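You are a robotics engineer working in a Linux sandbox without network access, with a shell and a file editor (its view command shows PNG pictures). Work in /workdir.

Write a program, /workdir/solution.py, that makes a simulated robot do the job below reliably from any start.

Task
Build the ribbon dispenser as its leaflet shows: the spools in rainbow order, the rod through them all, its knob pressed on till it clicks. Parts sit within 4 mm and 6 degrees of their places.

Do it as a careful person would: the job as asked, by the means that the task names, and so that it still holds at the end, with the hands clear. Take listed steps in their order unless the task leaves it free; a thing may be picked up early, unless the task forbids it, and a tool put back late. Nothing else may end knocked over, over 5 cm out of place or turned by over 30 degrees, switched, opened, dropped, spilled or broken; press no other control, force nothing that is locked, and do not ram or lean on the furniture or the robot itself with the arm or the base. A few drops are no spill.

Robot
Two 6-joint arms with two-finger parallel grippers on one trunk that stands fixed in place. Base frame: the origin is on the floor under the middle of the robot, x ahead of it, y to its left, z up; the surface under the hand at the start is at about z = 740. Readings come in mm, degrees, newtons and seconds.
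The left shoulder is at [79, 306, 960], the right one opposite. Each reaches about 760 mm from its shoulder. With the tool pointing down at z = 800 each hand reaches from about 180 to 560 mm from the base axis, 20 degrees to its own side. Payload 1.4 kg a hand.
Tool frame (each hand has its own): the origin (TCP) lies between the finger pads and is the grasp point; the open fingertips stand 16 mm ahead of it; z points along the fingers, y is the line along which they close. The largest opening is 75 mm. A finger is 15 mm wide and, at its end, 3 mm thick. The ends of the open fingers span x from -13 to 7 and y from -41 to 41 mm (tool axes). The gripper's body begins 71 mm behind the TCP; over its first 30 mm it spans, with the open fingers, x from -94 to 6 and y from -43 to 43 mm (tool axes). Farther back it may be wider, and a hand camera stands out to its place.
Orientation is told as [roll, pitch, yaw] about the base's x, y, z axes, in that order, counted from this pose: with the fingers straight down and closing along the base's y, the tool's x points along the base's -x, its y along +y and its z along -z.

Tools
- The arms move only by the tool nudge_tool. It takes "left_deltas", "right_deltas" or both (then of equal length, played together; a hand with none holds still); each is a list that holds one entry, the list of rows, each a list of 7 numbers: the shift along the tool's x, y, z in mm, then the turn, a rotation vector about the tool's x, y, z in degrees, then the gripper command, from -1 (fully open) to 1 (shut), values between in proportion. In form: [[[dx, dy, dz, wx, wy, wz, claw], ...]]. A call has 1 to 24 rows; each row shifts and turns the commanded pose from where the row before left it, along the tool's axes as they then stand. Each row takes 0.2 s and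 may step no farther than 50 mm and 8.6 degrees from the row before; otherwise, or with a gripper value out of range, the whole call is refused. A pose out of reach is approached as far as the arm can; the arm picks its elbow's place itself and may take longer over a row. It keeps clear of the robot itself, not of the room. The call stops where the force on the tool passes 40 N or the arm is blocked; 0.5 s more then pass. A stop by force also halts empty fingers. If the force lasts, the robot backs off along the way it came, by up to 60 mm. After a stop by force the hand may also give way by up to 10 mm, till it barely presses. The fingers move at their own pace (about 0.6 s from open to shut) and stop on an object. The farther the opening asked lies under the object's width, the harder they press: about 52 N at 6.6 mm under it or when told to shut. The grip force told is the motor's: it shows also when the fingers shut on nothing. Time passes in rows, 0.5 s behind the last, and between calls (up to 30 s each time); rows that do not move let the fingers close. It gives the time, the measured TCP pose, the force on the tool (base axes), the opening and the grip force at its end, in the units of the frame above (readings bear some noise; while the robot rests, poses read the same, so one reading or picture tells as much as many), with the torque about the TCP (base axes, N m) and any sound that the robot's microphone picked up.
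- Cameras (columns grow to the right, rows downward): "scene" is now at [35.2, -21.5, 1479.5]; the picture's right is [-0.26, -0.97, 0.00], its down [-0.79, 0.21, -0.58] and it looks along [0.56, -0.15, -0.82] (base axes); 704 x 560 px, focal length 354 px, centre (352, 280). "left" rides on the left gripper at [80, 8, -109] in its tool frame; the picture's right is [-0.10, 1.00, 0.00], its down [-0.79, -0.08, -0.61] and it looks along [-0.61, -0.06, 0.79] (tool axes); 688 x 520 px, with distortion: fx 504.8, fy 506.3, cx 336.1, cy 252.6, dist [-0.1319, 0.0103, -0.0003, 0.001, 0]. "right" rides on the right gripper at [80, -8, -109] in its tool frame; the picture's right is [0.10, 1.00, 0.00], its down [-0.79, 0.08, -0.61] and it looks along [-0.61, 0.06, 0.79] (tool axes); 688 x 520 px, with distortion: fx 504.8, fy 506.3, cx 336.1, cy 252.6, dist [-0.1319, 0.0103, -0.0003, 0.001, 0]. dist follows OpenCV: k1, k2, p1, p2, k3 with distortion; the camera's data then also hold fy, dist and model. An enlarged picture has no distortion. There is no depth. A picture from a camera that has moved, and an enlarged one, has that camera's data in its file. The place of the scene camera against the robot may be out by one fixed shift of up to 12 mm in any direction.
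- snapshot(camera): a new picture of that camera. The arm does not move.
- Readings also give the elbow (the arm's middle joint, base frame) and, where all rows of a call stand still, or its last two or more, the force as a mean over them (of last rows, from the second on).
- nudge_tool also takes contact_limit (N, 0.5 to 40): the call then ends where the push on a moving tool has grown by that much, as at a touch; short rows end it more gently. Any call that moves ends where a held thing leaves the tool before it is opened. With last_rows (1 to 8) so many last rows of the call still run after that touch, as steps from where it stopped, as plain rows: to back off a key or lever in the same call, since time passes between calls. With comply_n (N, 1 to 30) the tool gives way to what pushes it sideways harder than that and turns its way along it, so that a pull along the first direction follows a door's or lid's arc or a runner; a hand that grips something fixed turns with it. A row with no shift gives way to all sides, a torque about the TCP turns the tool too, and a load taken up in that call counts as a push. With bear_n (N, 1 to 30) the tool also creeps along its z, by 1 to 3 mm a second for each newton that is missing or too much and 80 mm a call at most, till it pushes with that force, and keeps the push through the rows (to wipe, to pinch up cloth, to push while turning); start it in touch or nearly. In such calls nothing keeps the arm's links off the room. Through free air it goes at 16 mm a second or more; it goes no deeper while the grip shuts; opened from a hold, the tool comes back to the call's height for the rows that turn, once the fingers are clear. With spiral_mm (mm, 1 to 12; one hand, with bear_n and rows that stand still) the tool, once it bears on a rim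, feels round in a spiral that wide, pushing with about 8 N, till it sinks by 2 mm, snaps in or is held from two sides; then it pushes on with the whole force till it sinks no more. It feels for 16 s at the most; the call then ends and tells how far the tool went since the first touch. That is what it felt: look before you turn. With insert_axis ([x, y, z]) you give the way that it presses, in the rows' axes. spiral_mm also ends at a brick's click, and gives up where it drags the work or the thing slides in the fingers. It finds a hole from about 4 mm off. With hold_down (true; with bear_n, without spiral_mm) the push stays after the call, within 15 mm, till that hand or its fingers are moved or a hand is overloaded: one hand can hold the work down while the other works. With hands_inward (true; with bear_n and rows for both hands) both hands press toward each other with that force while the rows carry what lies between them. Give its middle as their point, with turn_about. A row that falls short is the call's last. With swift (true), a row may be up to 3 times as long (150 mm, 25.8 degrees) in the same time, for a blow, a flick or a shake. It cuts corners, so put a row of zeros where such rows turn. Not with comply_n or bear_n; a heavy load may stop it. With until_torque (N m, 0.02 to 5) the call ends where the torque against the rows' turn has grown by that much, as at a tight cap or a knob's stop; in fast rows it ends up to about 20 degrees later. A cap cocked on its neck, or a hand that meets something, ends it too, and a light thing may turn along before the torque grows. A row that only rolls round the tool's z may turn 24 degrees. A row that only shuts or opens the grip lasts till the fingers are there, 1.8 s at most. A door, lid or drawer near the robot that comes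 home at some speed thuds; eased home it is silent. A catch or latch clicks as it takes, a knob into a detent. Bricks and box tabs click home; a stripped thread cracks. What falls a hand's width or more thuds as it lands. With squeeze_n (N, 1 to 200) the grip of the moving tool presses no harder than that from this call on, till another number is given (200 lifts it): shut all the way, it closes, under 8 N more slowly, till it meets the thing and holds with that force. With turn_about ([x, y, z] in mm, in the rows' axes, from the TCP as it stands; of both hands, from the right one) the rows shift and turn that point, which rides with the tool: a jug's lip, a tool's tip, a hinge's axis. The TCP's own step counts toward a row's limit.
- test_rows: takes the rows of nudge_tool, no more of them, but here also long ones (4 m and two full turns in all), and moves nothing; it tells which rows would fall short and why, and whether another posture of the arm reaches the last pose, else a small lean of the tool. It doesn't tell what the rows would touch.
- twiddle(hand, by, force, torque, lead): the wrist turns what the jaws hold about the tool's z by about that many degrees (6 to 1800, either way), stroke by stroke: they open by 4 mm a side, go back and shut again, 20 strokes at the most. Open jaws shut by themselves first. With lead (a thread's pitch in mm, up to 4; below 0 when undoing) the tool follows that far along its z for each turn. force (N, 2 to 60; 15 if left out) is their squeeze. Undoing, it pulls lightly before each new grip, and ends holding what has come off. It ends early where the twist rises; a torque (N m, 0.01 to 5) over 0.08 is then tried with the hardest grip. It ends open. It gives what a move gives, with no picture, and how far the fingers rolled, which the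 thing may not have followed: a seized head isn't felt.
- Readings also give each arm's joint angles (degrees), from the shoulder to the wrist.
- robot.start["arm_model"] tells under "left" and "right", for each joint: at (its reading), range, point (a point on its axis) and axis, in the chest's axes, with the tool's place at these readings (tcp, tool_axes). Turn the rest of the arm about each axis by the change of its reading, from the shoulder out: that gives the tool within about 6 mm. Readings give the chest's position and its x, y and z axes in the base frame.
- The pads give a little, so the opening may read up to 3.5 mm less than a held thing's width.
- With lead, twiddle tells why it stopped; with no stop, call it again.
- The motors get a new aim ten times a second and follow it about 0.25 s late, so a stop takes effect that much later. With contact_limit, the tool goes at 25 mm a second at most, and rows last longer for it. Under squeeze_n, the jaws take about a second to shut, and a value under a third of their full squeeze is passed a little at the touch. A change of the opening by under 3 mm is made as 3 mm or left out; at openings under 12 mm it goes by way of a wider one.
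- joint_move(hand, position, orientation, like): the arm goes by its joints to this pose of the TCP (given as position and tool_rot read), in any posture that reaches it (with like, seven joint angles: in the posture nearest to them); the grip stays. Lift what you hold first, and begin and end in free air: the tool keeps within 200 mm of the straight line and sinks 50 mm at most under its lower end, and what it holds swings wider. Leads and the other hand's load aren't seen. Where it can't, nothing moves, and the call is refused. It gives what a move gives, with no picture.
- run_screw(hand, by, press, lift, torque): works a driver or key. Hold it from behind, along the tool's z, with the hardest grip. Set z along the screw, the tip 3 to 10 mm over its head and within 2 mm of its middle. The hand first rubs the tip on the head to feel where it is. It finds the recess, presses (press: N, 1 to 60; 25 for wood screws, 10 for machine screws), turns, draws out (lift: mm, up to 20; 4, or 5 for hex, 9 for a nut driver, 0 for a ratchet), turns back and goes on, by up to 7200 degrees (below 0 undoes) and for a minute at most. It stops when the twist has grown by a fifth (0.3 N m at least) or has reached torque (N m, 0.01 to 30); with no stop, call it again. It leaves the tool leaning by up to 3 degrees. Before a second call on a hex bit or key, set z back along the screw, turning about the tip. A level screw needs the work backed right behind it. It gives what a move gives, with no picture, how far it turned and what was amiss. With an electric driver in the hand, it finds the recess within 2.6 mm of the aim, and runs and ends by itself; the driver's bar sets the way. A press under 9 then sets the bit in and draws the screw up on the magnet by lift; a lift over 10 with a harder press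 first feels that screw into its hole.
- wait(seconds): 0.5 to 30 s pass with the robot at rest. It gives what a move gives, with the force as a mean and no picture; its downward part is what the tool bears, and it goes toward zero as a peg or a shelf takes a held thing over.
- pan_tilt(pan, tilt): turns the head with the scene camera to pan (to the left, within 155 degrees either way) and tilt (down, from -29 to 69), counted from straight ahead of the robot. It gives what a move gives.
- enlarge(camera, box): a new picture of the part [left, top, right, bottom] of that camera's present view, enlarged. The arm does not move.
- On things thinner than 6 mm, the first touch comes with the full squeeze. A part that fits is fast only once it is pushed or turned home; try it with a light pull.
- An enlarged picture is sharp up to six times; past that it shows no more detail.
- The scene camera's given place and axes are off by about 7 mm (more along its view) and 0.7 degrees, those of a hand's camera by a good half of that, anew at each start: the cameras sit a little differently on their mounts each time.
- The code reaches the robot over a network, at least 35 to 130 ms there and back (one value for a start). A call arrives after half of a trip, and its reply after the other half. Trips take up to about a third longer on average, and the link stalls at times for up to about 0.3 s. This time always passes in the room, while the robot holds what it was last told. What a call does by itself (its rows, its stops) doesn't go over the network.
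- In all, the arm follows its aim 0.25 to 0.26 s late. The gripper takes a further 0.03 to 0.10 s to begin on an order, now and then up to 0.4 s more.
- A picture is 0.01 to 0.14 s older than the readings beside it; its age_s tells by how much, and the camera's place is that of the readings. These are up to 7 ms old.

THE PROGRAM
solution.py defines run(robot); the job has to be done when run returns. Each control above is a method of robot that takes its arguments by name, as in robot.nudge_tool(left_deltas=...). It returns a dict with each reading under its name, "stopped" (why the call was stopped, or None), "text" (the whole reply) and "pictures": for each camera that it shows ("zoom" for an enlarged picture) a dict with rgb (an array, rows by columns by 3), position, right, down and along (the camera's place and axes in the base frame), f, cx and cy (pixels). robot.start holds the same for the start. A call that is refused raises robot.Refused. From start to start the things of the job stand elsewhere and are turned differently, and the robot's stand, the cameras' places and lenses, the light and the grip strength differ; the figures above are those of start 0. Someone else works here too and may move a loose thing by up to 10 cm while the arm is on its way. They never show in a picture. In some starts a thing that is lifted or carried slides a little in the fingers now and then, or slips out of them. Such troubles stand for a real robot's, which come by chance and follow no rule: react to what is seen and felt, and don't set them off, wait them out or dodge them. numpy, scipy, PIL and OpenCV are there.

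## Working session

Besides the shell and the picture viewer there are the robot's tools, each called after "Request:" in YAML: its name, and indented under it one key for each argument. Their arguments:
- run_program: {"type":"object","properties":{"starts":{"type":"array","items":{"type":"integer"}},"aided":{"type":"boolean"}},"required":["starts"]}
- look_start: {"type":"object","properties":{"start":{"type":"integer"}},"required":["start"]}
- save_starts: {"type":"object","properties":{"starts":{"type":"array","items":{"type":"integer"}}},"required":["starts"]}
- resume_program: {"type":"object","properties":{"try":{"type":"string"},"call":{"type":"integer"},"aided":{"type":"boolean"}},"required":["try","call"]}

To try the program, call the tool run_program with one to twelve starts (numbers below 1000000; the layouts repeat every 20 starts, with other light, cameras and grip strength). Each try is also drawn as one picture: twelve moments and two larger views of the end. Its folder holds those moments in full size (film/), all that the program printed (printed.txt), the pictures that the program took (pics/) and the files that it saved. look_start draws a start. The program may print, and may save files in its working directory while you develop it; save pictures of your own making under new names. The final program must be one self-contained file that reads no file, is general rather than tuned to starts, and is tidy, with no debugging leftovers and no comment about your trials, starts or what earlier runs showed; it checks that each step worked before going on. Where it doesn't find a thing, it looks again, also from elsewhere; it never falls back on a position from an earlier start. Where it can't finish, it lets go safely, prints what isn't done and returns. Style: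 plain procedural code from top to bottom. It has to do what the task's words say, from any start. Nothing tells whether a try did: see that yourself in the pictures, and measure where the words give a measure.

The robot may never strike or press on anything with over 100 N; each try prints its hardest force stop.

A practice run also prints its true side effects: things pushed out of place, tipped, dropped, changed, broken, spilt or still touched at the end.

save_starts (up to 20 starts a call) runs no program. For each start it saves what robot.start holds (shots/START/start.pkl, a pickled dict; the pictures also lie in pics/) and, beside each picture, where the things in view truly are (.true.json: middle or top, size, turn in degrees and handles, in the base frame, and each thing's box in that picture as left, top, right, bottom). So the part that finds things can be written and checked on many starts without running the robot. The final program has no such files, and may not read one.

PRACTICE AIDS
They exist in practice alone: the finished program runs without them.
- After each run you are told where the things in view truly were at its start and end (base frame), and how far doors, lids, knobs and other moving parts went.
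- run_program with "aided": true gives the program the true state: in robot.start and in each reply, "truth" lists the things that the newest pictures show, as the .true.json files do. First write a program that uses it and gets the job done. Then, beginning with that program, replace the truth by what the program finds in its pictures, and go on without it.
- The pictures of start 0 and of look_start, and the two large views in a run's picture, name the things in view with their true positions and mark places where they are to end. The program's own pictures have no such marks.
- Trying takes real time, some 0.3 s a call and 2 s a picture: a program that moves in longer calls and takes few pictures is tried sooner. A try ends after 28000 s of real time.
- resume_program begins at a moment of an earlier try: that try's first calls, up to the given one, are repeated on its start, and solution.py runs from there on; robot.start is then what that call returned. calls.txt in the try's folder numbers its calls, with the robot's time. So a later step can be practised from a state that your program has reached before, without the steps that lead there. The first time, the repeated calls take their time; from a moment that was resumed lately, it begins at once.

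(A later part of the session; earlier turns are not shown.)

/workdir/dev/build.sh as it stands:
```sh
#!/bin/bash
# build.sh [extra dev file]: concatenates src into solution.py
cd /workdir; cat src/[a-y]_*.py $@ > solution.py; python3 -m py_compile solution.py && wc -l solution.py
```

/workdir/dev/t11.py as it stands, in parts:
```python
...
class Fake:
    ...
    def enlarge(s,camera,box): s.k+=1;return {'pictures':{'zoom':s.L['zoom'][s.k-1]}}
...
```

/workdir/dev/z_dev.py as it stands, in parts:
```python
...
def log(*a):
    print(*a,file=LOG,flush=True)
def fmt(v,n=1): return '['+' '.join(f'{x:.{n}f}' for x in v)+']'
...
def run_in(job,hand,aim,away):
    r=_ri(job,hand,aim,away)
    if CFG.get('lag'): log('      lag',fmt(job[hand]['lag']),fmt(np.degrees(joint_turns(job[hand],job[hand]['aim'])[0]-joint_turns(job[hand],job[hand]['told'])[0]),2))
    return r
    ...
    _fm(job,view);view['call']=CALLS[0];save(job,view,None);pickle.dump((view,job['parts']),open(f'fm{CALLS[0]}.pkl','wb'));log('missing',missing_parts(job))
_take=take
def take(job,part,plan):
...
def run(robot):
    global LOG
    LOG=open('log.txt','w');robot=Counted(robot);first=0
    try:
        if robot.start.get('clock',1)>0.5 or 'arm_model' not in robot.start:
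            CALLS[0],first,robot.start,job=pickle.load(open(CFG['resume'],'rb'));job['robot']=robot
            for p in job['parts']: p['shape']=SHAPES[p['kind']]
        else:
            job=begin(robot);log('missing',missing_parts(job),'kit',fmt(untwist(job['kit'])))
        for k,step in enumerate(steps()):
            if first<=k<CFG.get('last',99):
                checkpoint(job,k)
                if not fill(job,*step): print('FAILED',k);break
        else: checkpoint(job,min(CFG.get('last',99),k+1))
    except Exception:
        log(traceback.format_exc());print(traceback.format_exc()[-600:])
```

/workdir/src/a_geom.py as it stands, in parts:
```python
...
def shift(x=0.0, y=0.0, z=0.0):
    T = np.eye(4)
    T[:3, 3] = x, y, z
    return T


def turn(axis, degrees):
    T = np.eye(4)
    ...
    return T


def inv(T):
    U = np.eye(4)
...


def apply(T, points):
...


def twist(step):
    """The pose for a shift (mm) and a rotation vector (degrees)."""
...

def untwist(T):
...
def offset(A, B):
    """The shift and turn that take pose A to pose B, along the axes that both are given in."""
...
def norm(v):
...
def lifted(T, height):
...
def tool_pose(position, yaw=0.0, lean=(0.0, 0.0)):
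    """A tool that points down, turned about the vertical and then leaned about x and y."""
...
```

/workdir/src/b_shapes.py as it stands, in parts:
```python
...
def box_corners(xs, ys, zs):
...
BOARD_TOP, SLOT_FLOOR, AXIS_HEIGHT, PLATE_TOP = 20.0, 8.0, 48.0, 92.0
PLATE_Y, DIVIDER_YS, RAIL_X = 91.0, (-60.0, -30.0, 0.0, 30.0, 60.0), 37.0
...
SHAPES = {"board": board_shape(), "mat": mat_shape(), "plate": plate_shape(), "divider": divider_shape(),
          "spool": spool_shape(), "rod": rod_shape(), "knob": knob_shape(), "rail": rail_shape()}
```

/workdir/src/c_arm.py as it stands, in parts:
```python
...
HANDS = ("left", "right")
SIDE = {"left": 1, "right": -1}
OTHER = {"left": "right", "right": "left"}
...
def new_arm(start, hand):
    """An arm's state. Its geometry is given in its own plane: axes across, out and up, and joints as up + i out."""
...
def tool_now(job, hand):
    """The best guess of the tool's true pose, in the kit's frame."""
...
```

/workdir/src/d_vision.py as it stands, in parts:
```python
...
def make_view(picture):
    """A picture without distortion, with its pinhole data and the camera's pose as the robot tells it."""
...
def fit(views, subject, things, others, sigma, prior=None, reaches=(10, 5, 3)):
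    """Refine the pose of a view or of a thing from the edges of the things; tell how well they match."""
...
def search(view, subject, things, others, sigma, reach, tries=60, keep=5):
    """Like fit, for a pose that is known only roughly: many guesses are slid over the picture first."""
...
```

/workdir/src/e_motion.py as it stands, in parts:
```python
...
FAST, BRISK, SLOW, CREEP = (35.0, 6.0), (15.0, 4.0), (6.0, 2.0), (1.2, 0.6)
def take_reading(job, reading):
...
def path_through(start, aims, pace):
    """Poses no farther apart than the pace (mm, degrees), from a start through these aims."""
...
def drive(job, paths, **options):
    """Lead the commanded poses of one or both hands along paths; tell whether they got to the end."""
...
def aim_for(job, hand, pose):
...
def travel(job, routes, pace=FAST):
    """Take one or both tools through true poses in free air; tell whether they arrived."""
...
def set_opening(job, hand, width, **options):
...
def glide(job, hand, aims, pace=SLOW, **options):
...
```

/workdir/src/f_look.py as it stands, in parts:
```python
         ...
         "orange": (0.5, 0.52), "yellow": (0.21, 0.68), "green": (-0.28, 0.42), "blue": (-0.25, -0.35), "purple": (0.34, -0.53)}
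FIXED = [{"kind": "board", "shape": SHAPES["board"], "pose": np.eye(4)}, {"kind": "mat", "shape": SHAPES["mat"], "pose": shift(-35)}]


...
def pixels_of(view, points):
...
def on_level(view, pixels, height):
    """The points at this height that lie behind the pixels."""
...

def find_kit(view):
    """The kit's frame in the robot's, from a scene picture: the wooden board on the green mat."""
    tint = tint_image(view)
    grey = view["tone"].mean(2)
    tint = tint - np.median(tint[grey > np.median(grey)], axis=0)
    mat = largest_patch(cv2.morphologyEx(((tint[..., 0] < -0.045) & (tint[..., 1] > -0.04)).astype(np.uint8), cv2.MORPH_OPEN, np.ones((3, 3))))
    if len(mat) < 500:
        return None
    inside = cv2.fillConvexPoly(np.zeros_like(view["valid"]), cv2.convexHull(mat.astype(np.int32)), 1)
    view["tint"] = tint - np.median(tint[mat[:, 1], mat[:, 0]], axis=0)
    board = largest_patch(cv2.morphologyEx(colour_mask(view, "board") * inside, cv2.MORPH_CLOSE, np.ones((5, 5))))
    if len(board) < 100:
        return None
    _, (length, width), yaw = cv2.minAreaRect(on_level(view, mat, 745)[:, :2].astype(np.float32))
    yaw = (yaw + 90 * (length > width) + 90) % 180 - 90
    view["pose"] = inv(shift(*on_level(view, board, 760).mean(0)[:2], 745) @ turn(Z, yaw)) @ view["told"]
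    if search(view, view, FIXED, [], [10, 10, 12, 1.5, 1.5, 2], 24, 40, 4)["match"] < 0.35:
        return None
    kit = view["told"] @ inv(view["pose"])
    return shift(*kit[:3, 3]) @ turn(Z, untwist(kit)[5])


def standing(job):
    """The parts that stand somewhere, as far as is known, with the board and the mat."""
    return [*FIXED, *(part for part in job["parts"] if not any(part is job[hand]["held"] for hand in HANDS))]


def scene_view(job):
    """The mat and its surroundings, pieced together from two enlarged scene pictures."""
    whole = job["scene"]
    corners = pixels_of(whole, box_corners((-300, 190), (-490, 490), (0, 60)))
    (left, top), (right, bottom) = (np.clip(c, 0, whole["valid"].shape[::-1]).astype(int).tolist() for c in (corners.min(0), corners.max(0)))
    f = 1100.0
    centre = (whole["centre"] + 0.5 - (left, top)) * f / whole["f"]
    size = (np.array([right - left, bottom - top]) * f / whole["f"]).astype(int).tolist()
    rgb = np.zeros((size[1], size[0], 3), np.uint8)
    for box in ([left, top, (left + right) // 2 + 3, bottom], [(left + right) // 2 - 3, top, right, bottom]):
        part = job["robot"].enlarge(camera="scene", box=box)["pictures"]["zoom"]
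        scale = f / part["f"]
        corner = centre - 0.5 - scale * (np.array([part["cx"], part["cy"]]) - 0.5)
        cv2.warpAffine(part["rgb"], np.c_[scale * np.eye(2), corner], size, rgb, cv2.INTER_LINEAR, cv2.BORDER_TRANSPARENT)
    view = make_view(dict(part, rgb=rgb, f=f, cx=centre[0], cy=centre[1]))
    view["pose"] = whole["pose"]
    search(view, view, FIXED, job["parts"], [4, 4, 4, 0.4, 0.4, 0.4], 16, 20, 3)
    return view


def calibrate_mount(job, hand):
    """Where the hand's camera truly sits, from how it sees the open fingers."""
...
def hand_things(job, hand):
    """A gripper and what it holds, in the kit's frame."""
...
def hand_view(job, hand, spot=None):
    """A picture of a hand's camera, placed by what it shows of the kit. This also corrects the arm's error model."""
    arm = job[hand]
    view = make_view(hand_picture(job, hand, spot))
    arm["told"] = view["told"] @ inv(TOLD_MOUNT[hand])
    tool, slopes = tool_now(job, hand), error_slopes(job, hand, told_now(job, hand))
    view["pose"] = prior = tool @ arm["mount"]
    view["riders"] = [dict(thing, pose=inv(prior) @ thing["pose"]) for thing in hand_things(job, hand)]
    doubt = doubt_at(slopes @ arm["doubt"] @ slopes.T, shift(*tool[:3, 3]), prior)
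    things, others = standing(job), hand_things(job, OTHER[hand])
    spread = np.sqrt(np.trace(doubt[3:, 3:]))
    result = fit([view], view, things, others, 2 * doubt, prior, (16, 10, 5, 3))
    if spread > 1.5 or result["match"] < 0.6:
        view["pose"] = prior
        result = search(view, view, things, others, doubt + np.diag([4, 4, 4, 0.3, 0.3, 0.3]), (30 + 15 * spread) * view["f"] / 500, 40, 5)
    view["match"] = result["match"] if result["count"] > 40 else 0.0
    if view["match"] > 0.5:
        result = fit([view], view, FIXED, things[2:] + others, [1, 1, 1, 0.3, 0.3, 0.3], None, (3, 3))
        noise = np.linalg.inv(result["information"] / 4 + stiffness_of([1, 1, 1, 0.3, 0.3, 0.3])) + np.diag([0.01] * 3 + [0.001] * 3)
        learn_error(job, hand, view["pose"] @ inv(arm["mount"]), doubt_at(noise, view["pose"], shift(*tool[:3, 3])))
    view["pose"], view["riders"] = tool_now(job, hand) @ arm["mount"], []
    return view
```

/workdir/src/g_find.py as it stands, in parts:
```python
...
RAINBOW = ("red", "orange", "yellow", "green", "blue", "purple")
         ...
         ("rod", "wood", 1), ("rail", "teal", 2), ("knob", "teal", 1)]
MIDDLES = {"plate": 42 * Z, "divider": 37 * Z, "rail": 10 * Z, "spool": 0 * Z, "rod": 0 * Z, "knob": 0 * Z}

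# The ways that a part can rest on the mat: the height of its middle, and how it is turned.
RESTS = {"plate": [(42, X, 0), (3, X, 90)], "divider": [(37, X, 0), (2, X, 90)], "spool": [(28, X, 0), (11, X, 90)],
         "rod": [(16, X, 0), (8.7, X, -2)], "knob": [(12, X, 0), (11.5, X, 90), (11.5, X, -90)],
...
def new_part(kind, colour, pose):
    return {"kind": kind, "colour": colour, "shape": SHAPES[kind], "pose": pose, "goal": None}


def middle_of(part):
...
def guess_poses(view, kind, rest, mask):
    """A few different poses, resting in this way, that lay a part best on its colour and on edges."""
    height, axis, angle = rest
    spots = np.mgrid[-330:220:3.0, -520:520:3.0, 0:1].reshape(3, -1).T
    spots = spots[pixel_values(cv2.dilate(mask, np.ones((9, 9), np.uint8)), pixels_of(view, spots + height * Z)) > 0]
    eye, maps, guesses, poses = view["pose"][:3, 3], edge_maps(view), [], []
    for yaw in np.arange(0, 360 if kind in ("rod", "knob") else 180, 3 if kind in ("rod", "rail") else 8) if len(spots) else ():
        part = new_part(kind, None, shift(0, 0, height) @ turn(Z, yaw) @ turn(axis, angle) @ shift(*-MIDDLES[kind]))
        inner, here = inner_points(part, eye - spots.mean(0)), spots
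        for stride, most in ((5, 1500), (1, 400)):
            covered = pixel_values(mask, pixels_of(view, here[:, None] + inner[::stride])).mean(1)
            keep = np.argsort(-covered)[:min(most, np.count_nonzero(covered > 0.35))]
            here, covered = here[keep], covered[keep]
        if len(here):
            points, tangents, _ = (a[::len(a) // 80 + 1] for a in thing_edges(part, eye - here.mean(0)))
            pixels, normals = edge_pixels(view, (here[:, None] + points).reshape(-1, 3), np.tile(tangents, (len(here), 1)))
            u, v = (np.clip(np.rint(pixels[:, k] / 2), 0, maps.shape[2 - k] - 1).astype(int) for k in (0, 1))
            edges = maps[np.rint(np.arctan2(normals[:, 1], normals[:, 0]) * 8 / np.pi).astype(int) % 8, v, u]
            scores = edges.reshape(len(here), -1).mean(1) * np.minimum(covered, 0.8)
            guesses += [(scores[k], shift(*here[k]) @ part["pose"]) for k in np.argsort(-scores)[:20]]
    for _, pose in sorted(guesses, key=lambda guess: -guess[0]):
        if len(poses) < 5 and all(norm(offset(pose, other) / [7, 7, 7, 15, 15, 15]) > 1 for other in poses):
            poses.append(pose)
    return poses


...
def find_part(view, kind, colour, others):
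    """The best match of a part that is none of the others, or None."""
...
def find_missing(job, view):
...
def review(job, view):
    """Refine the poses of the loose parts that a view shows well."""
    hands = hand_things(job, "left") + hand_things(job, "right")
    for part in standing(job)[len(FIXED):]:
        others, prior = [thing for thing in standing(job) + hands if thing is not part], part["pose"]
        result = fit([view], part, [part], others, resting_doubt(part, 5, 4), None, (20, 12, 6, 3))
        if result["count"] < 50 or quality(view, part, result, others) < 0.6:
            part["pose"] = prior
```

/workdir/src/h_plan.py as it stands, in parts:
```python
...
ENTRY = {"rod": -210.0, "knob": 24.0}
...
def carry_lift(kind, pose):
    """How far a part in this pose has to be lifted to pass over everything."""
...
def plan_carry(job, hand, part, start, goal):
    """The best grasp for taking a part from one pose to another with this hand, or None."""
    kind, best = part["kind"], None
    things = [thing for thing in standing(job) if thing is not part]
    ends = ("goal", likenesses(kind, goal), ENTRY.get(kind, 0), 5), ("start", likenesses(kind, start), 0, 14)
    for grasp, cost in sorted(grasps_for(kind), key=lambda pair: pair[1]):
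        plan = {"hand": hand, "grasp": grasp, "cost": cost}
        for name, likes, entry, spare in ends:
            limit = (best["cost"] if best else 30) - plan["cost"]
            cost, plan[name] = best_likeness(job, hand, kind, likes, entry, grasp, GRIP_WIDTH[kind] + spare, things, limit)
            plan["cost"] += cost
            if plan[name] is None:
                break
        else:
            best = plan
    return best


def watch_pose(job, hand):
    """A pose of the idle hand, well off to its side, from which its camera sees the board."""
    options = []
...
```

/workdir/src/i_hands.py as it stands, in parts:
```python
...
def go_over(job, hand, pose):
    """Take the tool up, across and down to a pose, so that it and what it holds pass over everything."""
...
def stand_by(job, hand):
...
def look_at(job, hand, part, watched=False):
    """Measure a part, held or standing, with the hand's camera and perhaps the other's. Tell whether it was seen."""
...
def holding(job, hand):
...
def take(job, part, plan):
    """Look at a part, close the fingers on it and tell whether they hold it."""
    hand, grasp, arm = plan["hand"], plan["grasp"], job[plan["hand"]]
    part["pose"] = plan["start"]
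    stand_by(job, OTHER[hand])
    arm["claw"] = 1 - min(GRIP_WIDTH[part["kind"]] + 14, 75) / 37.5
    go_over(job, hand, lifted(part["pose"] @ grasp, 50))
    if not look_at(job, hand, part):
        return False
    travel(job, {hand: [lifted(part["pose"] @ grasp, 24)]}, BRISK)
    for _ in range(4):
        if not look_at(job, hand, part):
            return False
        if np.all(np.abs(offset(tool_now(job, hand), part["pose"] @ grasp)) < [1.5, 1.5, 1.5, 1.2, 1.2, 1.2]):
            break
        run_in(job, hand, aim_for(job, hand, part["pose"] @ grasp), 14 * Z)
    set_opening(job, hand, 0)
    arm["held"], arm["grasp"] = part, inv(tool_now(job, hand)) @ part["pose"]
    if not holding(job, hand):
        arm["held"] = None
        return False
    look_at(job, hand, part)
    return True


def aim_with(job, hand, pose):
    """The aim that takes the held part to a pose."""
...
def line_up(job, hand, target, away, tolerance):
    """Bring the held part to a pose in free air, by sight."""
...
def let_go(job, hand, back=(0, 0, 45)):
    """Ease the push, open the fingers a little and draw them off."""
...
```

```bash
cd /workdir; sed -n '/== step 7/,$p' runs/011_start12/log.txt | cut -c1-190 | head -24; grep -E "missing|== step" runs/011_start12/log.txt | tr '\n' ';' | cut -c1-600
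```

```text
== step 7 at call 231 clock 314.4 real 327
  #231 take right red spool cost 2.7 [-30 -278 36 90 35 0] -> [0 67 56 90 35 -0]
   #234 look free 1 q0.82 m[0.68] at [-29.9 -270.0 27.9 -0.2 -0.0 0.0] tool [-1.3 -9.0 61.2] w69.0 F[-0 0 0]
   #236 look free 1 q0.86 m[0.68] at [-29.9 -269.9 27.7 -0.4 -0.0 0.0] tool [-0.9 -8.0 31.6] w69.0 F[-3 1 2]
   #238 look free 1 q0.89 m[0.62] at [-29.9 -270.5 27.9 -0.4 -0.0 -0.0] tool [1.4 -3.9 8.0] w69.0 F[0 -0 0]
   #240 look free 1 q0.89 m[0.62] at [-29.8 -270.3 27.8 -0.3 -0.0 -0.1] tool [-0.4 -8.3 7.0] w69.0 F[-0 0 0]
   #242 look held 1 q0.89 m[0.62] at [-30.1 -271.1 28.0 -0.2 0.2 -0.2] slid [0.6 1.0 -0.8 -0.2 -0.0 0.1] w55.2 F[1 -0 1]
   #246 look held 1 q0.81 m[0.80 0.70] at [1.7 70.9 134.6 0.4 0.2 0.1] slid [-0.5 0.1 0.3 -0.4 -0.3 -0.5] w55.2 F[-1 -2 -0]
     #248 view right m0.56 jump [-0.8 0.8 0.9 0.3 0.1 0.0]
   #249 look held 1 q0.84 m[0.56 0.61] at [1.1 88.5 119.4 3.3 -1.2 0.3] slid [-0.1 0.0 0.1 0.2 -0.1 0.3] w55.2 F[1 -0 8]
     #251 view right m0.56 jump [-0.5 1.2 0.9 0.4 0.0 0.1]
     #252 view left m0.60 jump [-0.5 0.0 0.2 0.0 0.0 -0.1]
   #252 look held 1 q0.83 m[0.56 0.60] at [2.7 89.6 119.1 4.3 -0.9 0.7] slid [0.0 0.0 -0.0 -0.0 -0.0 -0.1] w55.2 F[-2 -2 13]
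   #255 look held 1 q0.81 m[0.62 0.61] at [3.5 85.4 119.7 1.4 -1.4 0.3] slid [0.0 0.0 -0.0 -0.0 -0.0 -0.0] w55.2 F[-2 0 13]
   #258 look held 1 q0.83 m[0.60 0.62] at [4.1 84.4 119.7 0.2 -0.7 -0.3] slid [0.0 -0.0 -0.0 0.1 0.0 0.1] w55.2 F[-2 0 11]
     #260 view right m0.58 jump [0.3 0.3 0.0 0.1 -0.1 -0.0]
   #261 look held 1 q0.84 m[0.58 0.61] at [4.2 84.6 119.7 0.3 -1.3 -0.5] slid [-0.0 -0.0 0.0 0.1 0.0 0.1] w55.2 F[-5 -3 11]
     #264 view right m0.54 jump [1.3 -0.5 1.3 0.5 0.1 -0.1]
     #265 view left m0.60 jump [-0.3 0.1 -0.2 -0.0 -0.0 -0.0]
   #265 look held 1 q0.84 m[0.54 0.60] at [6.5 95.2 118.7 4.8 -0.5 0.0] slid [0.1 -0.0 -0.1 0.1 -0.2 0.1] w55.2 F[-3 -5 23]
   #269 look held 1 q0.83 m[0.64 0.61] at [6.8 86.4 119.9 -0.2 -1.5 0.1] slid [-0.1 0.0 0.2 -0.2 0.2 -0.3] w55.2 F[-1 1 10]
   #272 look held 1 q0.83 m[0.67 0.63] at [7.1 85.5 119.7 0.4 -0.4 -0.1] slid [0.1 -0.0 -0.1 0.1 -0.1 0.1] w55.2 F[1 1 11]
   #275 look held 1 q0.83 m[0.67 0.64] at [7.0 85.6 119.9 -0.0 -0.2 -0.2] slid [-0.1 0.0 0.1 0.0 0.1 0.0] w55.2 F[4 3 12]
   #278 look held 1 q0.81 m[0.70 0.65] at [7.1 84.8 119.7 0.2 0.1 0.1] slid [0.1 0.0 -0.2 -0.1 -0.1 -0.2] w55.2 F[-0 1 11]
missing [];missing [];missing [];missing [] kit [419.9 -15.4 744.3 0.0 0.0 0.8];== step 0 at call 21 clock 51.3 real 48;== step 1 at call 51 clock 92.8 real 88;== step 2 at call 81 clock 130.3 real 126;== step 3 at call 106 clock 162.7 real 163;== step 4 at call 139 clock 202.8 real 209;== step 5 at call 171 clock 242.9 real 250;== step 6 at call 201 clock 278.3 real 288;== step 7 at call 231 clock 314.4 real 327;
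```

```bash
cd /workdir
python3 - <<'EOF'
p='src/f_look.py';s=open(p).read()
s=s.replace('''FIXED = [{"kind": "board", "shape": SHAPES["board"], "pose": np.eye(4)}, {"kind": "mat", "shape": SHAPES["mat"], "pose": shift(-35)}]
''','''MAT = {"kind": "mat", "shape": SHAPES["mat"], "pose": shift(-35)}
''')
s=s.replace('def find_kit(view):','def find_kit(view, board):').replace('board = largest_patch','wood = largest_patch').replace('len(board)','len(wood)').replace('on_level(view, board, 760)','on_level(view, wood, 760)')
s=s.replace('search(view, view, FIXED, [], [10','search(view, view, [board, MAT], [], [10')
s=s.replace('return [*FIXED, *(part','return [job["board"], MAT, *(part')
s=s.replace('''    search(view, view, FIXED, job["parts"], [4, 4, 4, 0.4, 0.4, 0.4], 16, 20, 3)
''','')
s=s.replace('fit([view], view, FIXED, things[2:] + others','fit([view], view, things[:2], things[2:] + others')
open(p,'w').write(s)

p='src/g_find.py';s=open(p).read()
s=s.replace('MIDDLES = {"plate"','MIDDLES = {"board": 10 * Z, "plate"').replace('RESTS = {"plate"','RESTS = {"board": [(10, X, 0)], "plate"')
s=s.replace('"pose": pose, "goal": None}','"pose": pose, "place": None}')
s=s.replace('standing(job)[len(FIXED):]','standing(job)[2:]')
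s=s.replace('3 if kind in ("rod", "rail") else 8','3 if kind in ("rod", "rail", "board") else 8')
s+='''

def check_board(job):
    """See with the scene camera whether the board has been shifted; what sits in it has gone along."""
    whole, board = job["scene"], job["board"]
    corners = pixels_of(whole, apply(board["pose"], box_corners((-80, 80), (-140, 140), (0, 30))))
    box = np.clip([corners.min(0), corners.max(0)], 0, whole["valid"].shape[::-1]).astype(int).ravel().tolist()
    view = dict(make_view(job["robot"].enlarge(camera="scene", box=box)["pictures"]["zoom"]), pose=whole["pose"])
    others, seen = standing(job)[2:] + hand_things(job, "left") + hand_things(job, "right"), dict(board)
    result = fit([view], seen, [seen], others, [4, 4, 0.01, 0.01, 0.01, 2], None, (20, 10, 5, 3))
    if result["count"] < 60:
        return
    if result["match"] < 0.55:
        seen = find_part(scene_view(job), "board", "board", [thing for thing in others if thing.get("place") is None])
    if seen:
        step = untwist(inv(board["pose"]) @ seen["pose"])
        step = np.r_[step[:2], 0, 0, 0, (step[5] + 90) % 180 - 90]
        if norm(step * [1, 1, 0, 0, 0, 2]) > 0.5:
            carry = board["pose"] @ twist(step) @ inv(board["pose"])
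            for thing in [board, *(part for part in standing(job)[2:] if part["place"] is not None)]:
                thing["pose"] = carry @ thing["pose"]
'''
open(p,'w').write(s)

p='src/h_plan.py';s=open(p).read()
s=s.replace('''            best = plan
    return best
''','''            best = plan
    if best:
        like = inv(goal) @ best["goal"]
        best.update(goal=goal, start=best["start"] @ inv(like), grasp=like @ best["grasp"])
    return best
''')
open(p,'w').write(s)

p='src/i_hands.py';s=open(p).read()
a=s.index('    travel(job, {hand: [lifted(part["pose"] @ grasp, 24)]}');b=s.index('    set_opening(job, hand, 0)')
s=s[:a]+'''    for height, tolerance in ((25, 1.2), (0, 2.0)):
        for _ in range(3):
            aim = aim_for(job, hand, lifted(part["pose"] @ grasp, height))
            run_in(job, hand, aim, 12 * Z) if height else travel(job, {hand: [lifted(part["pose"] @ grasp, 0)]}, SLOW)
            if not look_at(job, hand, part):
                return False
            if np.abs(offset(tool_now(job, hand), lifted(part["pose"] @ grasp, height))).max() < tolerance:
                break
'''+s[b:]
open(p,'w').write(s)
EOF
cat > src/j_task.py <<'EOF'


# ---------------------------------------------------------------- the steps of the leaflet

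def held_error(job, hand, goal):
    """The shift and turn of the held part away from a goal, along the goal's axes."""
    return untwist(inv(goal) @ tool_now(job, hand) @ job[hand]["grasp"])


def feel_along(job, hand, poses, pace=CREEP):
    """Lead the held part through poses, whatever it touches; tell whether it is still held and seen."""
    glide(job, hand, [aim_with(job, hand, pose) for pose in poses], pace)
    return holding(job, hand) and look_at(job, hand, job[hand]["held"], True)


def seat_sheet(job, hand, goal):
    """Put a plate or a divider into its slot: the near corner first, then up to the slot's end, then straight down."""
    def at(x, y, z, tilt):
        return goal @ shift(x - 28, y, z + BOARD_TOP - SLOT_FLOOR) @ turn(Y, -tilt) @ shift(28, 0, 0)

    for attempt in range(4):
        sweep = 2.5 + attempt
        way = [at(1.5, 0, -5, 4), at(1.5, sweep, -6, 4), at(1.5, -sweep, -6, 4), at(1.5, 0, -6, 4), at(-3, 0, -7, 4),
               at(-2, 0, -11, 3), at(0, 0, -14, 0), at(0, 0, -17, 0)]
        if not line_up(job, hand, at(1.5, 0, 3, 4), 12 * Z, [1.2, 1.2, 2.5, 0.8, 1.5, 0.6]) or not feel_along(job, hand, way):
            return False
        if held_error(job, hand, goal)[2] < 2:
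            return True
    return False


def seat_spool(job, hand, goal):
    """Lower a spool between its two walls onto the ridges."""
    over = 77 if abs(untwist(inv(job["board"]["pose"]) @ goal)[1]) > 60 else 67
    for _ in range(4):
        if not line_up(job, hand, lifted(goal, over), 12 * Z, [1.5, 1.0, 3, 1.0, 5, 1.0]):
            return False
        for height, pace in ((50, (4.0, 1.0)), (8, SLOW), (-1.5, CREEP)):
            if not feel_along(job, hand, [lifted(goal, height)], pace):
                return False
            if held_error(job, hand, goal)[2] > height + 5:
                break
        else:
            return True
        glide(job, hand, [aim_with(job, hand, lifted(goal, over + 8))])
    return False


def seat_rod(job, hand, goal):
    """Thread the rod from the right through plates, dividers and spools, till its head meets the plate."""
    if not line_up(job, hand, goal @ shift(0, ENTRY["rod"], 0), -12 * goal[:3, 1], [1.2, 3, 1.2, 0.4, 5, 0.4]):
        return False
    for y in (-190, -140, -90, -30, -14, 0):
        for attempt in range(4):
            if not feel_along(job, hand, [goal @ shift(0, y, 0)], SLOW if -190 < y < -20 else (2.5, 1.0)):
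                return False
            if held_error(job, hand, goal)[1] > y - 6:
                break
        else:
            return False
    return True


def seat_knob(job, hand, goal):
    part = job[hand]["held"]
    if not line_up(job, hand, goal @ shift(0, ENTRY["knob"], 0), 12 * goal[:3, 1], [0.8, 3, 0.8, 1, 5, 1]):
        return False
    feel_along(job, hand, [goal @ shift(0, 8, 0)])
    for k in range(12):
        drive(job, {h: path_through(job[h]["aim"], [shift(0, -SIDE[h] * 6, 0) @ job[h]["aim"]], CREEP) for h in HANDS})
        log(k, *[fmt(held_error(job, h, np.eye(4))) + fmt(job["reading"][h + "_ft_force"]) + fmt(offset(job[h]["told"], job[h]["aim"])) for h in HANDS])
        if "click" in job["reading"]["text"]:
            log(job["reading"]["text"])
            break
    drive(job, {h: path_through(job[h]["aim"], [aim_for(job, h, tool_now(job, h))], SLOW) for h in HANDS})
    look_at(job, hand, part)
    return True


def seat_rail(job, hand, goal):
    """Lay a rail into the plates' notches: it is swept crosswise till it drops halfway, then lengthwise."""
    def at(x, y, z, yaw=0.0, tilt=0.0):
        return goal @ shift(x, y - PLATE_Y, z) @ turn(Z, yaw) @ turn(X, tilt) @ shift(0, PLATE_Y, 0)

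    for attempt in range(3):
        if not line_up(job, hand, at(0, 0, 23, 0, 1), 12 * Z, [1.0, 1.0, 2, 0.5, 1.0, 0.3]):
            return False
        for _ in range(5):
            height = held_error(job, hand, goal)[2]
            if height > 14:
                way = [at(x, 0, 14, 0, 1) for x in (0, 3.5, -3.5, 0)] + [at(0, 0, 12, yaw) for yaw in (0, 1.5, -1.5, 0)] + [at(0, 0, 4)]
            elif height > 2:
                way = [at(0, y, 4) for y in (0, 10, -10, 0)] + [at(0, 0, -5)]
            else:
                return True
            if not feel_along(job, hand, way):
                return False
    return False


SEATERS = {"plate": seat_sheet, "divider": seat_sheet, "spool": seat_spool, "rod": seat_rod, "knob": seat_knob, "rail": seat_rail}


def put(job, part, plan, place):
    hand, kind = plan["hand"], part["kind"]
    if not take(job, part, plan):
        return False
    part["place"] = None
    glide(job, hand, [aim_with(job, hand, lifted(part["pose"], 16))])
    check_board(job)
    goal = job["board"]["pose"] @ place
    go_over(job, hand, goal @ shift(0, ENTRY.get(kind, 0), carry_lift(kind, goal)) @ inv(job[hand]["grasp"]))
    if not holding(job, hand) or not look_at(job, hand, part, True):
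        return False
    seated = SEATERS[kind](job, hand, goal)
    part["place"] = place
    if kind == "rod":
        return seated
    let_go(job, hand)
    if job[OTHER[hand]]["held"] is not None:
        let_go(job, OTHER[hand])
    look_at(job, hand, part, True)
    return seated


def fill(job, kind, colour, place, relays=()):
    loose = [part for part in job["parts"] if (part["kind"], part["colour"]) == (kind, colour) and part["place"] is None]
    part = min(loose, key=lambda part: middle_of(part) @ (1, 0.1, 0))
    board = job["board"]["pose"]
    routes = [[(plan_carry(job, hand, part, part["pose"], board @ place), place)] for hand in HANDS]
    if all(plan is None or plan["cost"] > 2.5 for (plan, _), in routes):
        routes += [[(plan_carry(job, hand, part, part["pose"], board @ relay), relay),
                    (plan_carry(job, OTHER[hand], part, board @ relay, board @ place), place)] for hand in HANDS for relay in relays]
    route = min((route for route in routes if all(plan for plan, _ in route)), key=lambda route: max(plan["cost"] for plan, _ in route) + len(route))
    for plan, stop in route:
        plan = plan_carry(job, plan["hand"], part, part["pose"], job["board"]["pose"] @ stop)
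        if not put(job, part, plan, stop):
            return False
    return True


def begin(robot):
    job = {"robot": robot, "kit": np.eye(4), "board": new_part("board", "board", np.eye(4)), "parts": [],
           **{hand: new_arm(robot.start, hand) for hand in HANDS}}
    take_reading(job, robot.start)
    for hand in HANDS:
        calibrate_mount(job, hand)
    travel(job, {hand: [tool_pose((230, SIDE[hand] * 530, 1000), SIDE[hand] * 35)] for hand in HANDS})
    robot.pan_tilt(pan=0, tilt=62)
    job["scene"] = make_view(robot.snapshot(camera="scene")["pictures"]["scene"])
    job["kit"] = find_kit(job["scene"], job["board"])
    view = scene_view(job)
    search(view, view, standing(job), [], [4, 4, 4, 0.4, 0.4, 0.4], 16, 20, 3)
    job["scene"]["pose"] = view["pose"]
    find_missing(job, view)
    for hand in HANDS:
        for x, y, yaw, lean in ((-60, 100, -20, 15), (-60, 220, 25, 0)):
            travel(job, {hand: [tool_pose((x, SIDE[hand] * y, 230), SIDE[hand] * yaw, (0, -lean))]})
            view = hand_view(job, hand)
        review(job, view)
        find_missing(job, view)
        stand_by(job, hand)
        hand_view(job, hand)
    return job


def steps():
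    ends = [shift(0, y, SLOT_FLOOR) for y in (-PLATE_Y, PLATE_Y)]
    slots = [shift(0, y, SLOT_FLOOR) for y in DIVIDER_YS]
    return [*(("plate", "wood", place, ends[k + 1:]) for k, place in enumerate(ends)),
            *(("divider", "white", place, slots[k + 1:]) for k, place in enumerate(slots)),
            *(("spool", colour, shift(0, 75 - 30 * k, AXIS_HEIGHT), []) for k, colour in enumerate(RAINBOW)),
            ("rod", "wood", shift(0, -3, AXIS_HEIGHT), []), ("knob", "teal", shift(0, 106, AXIS_HEIGHT), []),
            *(("rail", "teal", shift(x, 0, PLATE_TOP - 20), []) for x in (RAIL_X, -RAIL_X))]
EOF
python3 - <<'EOF'
p='/workdir/dev/z_dev.py';s=open(p).read()
s=s.replace('''_take=take''','''_cb=check_board
def check_board(job):
    a=job['board']['pose'];_cb(job)
    if a is not job['board']['pose']: log('   BOARD',fmt(untwist(job['board']['pose']),2))
_take=take''')
s=s.replace("""            for p in job['parts']: p['shape']=SHAPES[p['kind']]
""","""            if 'board' not in job:
                job['board']=new_part('board','board',np.eye(4));job['scene']['pose']=pickle.load(open('/workdir/runs/011_start12/fm7.pkl','rb'))[0]['pose']
                for p in job['parts']: p['place']=p['goal']
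            for p in job['parts']+[job['board']]: p['shape']=SHAPES[p['kind']]
""")
open(p,'w').write(s)
EOF
echo '{"last":99,"resume":"/workdir/runs/011_start12/ck07.pkl"}' > dev/cfg.json; dev/build.sh dev/z_dev.py; sed -n 228,234p runs/011_start12/calls.txt | cut -c1-100
```

```text
1467 solution.py
228 313.5 s nudge_tool
229 314.4 s nudge_tool
230 314.5 s snapshot
231 314.7 s enlarge
232 325.7 s nudge_tool
233 329.2 s nudge_tool
234 329.3 s snapshot
```

Request:
resume_program:
  try: "011_start12"
  call: 231

```text
start 12: the program ran to its end; ended at 618 s after 265 calls; force stops 0; side effects: rd rod is still touched; picture: runs/012_start12/film.png
truly, at the start (base frame, mm): wooden end plate middle [445.0, 340.0, 788.0], turned -90.0 degrees; wooden end plate middle [445.0, 295.0, 788.0], turned -90.0 degrees; white divider middle [490.0, 240.0, 783.0], turned -90.0 degrees; white divider middle [490.0, 195.0, 783.0], turned -90.0 degrees; white divider middle [490.0, 150.0, 783.0], turned -90.0 degrees; white divider middle [395.0, 240.0, 783.0], turned -90.0 degrees; white divider middle [395.0, 195.0, 783.0], turned -90.0 degrees; red satin spool middle [390.0, -290.0, 774.0], turned -180.0 degrees; orange satin spool middle [490.0, -220.0, 774.0], turned -180.0 degrees; yellow satin spool middle [390.0, -360.0, 774.0], turned -180.0 degrees; green satin spool middle [490.0, -360.0, 774.0], turned -180.0 degrees; blue satin spool middle [390.0, -220.0, 774.0], turned -180.0 degrees; purple satin spool middle [490.0, -290.0, 774.0], turned -180.0 degrees; wooden spool rod middle [285.0, -29.0, 762.0], turned -16.0 degrees; teal notched rail middle [310.0, -285.0, 756.0], turned -90.0 degrees; teal notched rail middle [260.0, -285.0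, 756.0], turned -90.0 degrees
truly, at the end (base frame, mm): wooden end plate middle [420.0, 75.0, 799.0], turned -90.0 degrees; wooden end plate middle [419.0, -110.0, 796.0], turned -90.0 degrees; white divider middle [421.0, 41.0, 791.0], turned -90.0 degrees; white divider middle [421.0, 11.0, 791.0], turned -90.0 degrees; white divider middle [421.0, -19.0, 791.0], turned -90.0 degrees; white divider middle [420.0, -49.0, 791.0], turned -90.0 degrees; white divider middle [420.0, -79.0, 791.0], turned -90.0 degrees; red satin spool middle [421.0, 57.0, 794.0], turned 179.0 degrees; orange satin spool middle [421.0, 27.0, 794.0], turned 0.0 degrees; yellow satin spool middle [421.0, -4.0, 794.0], turned 1.0 degrees; green satin spool middle [421.0, -35.0, 794.0], turned -178.0 degrees; blue satin spool middle [421.0, -62.0, 794.0], turned 0.0 degrees; purple satin spool middle [422.0, -94.0, 794.0], turned 0.0 degrees; wooden spool rod middle [420.0, -25.0, 796.0], turned -168.0 degrees; teal notched rail middle [310.0, -285.0, 756.0], turned -90.0 degrees; teal notched rail middle [260.0, -285.0, 756.0], turned -90.0 degrees
FAILED 14
```

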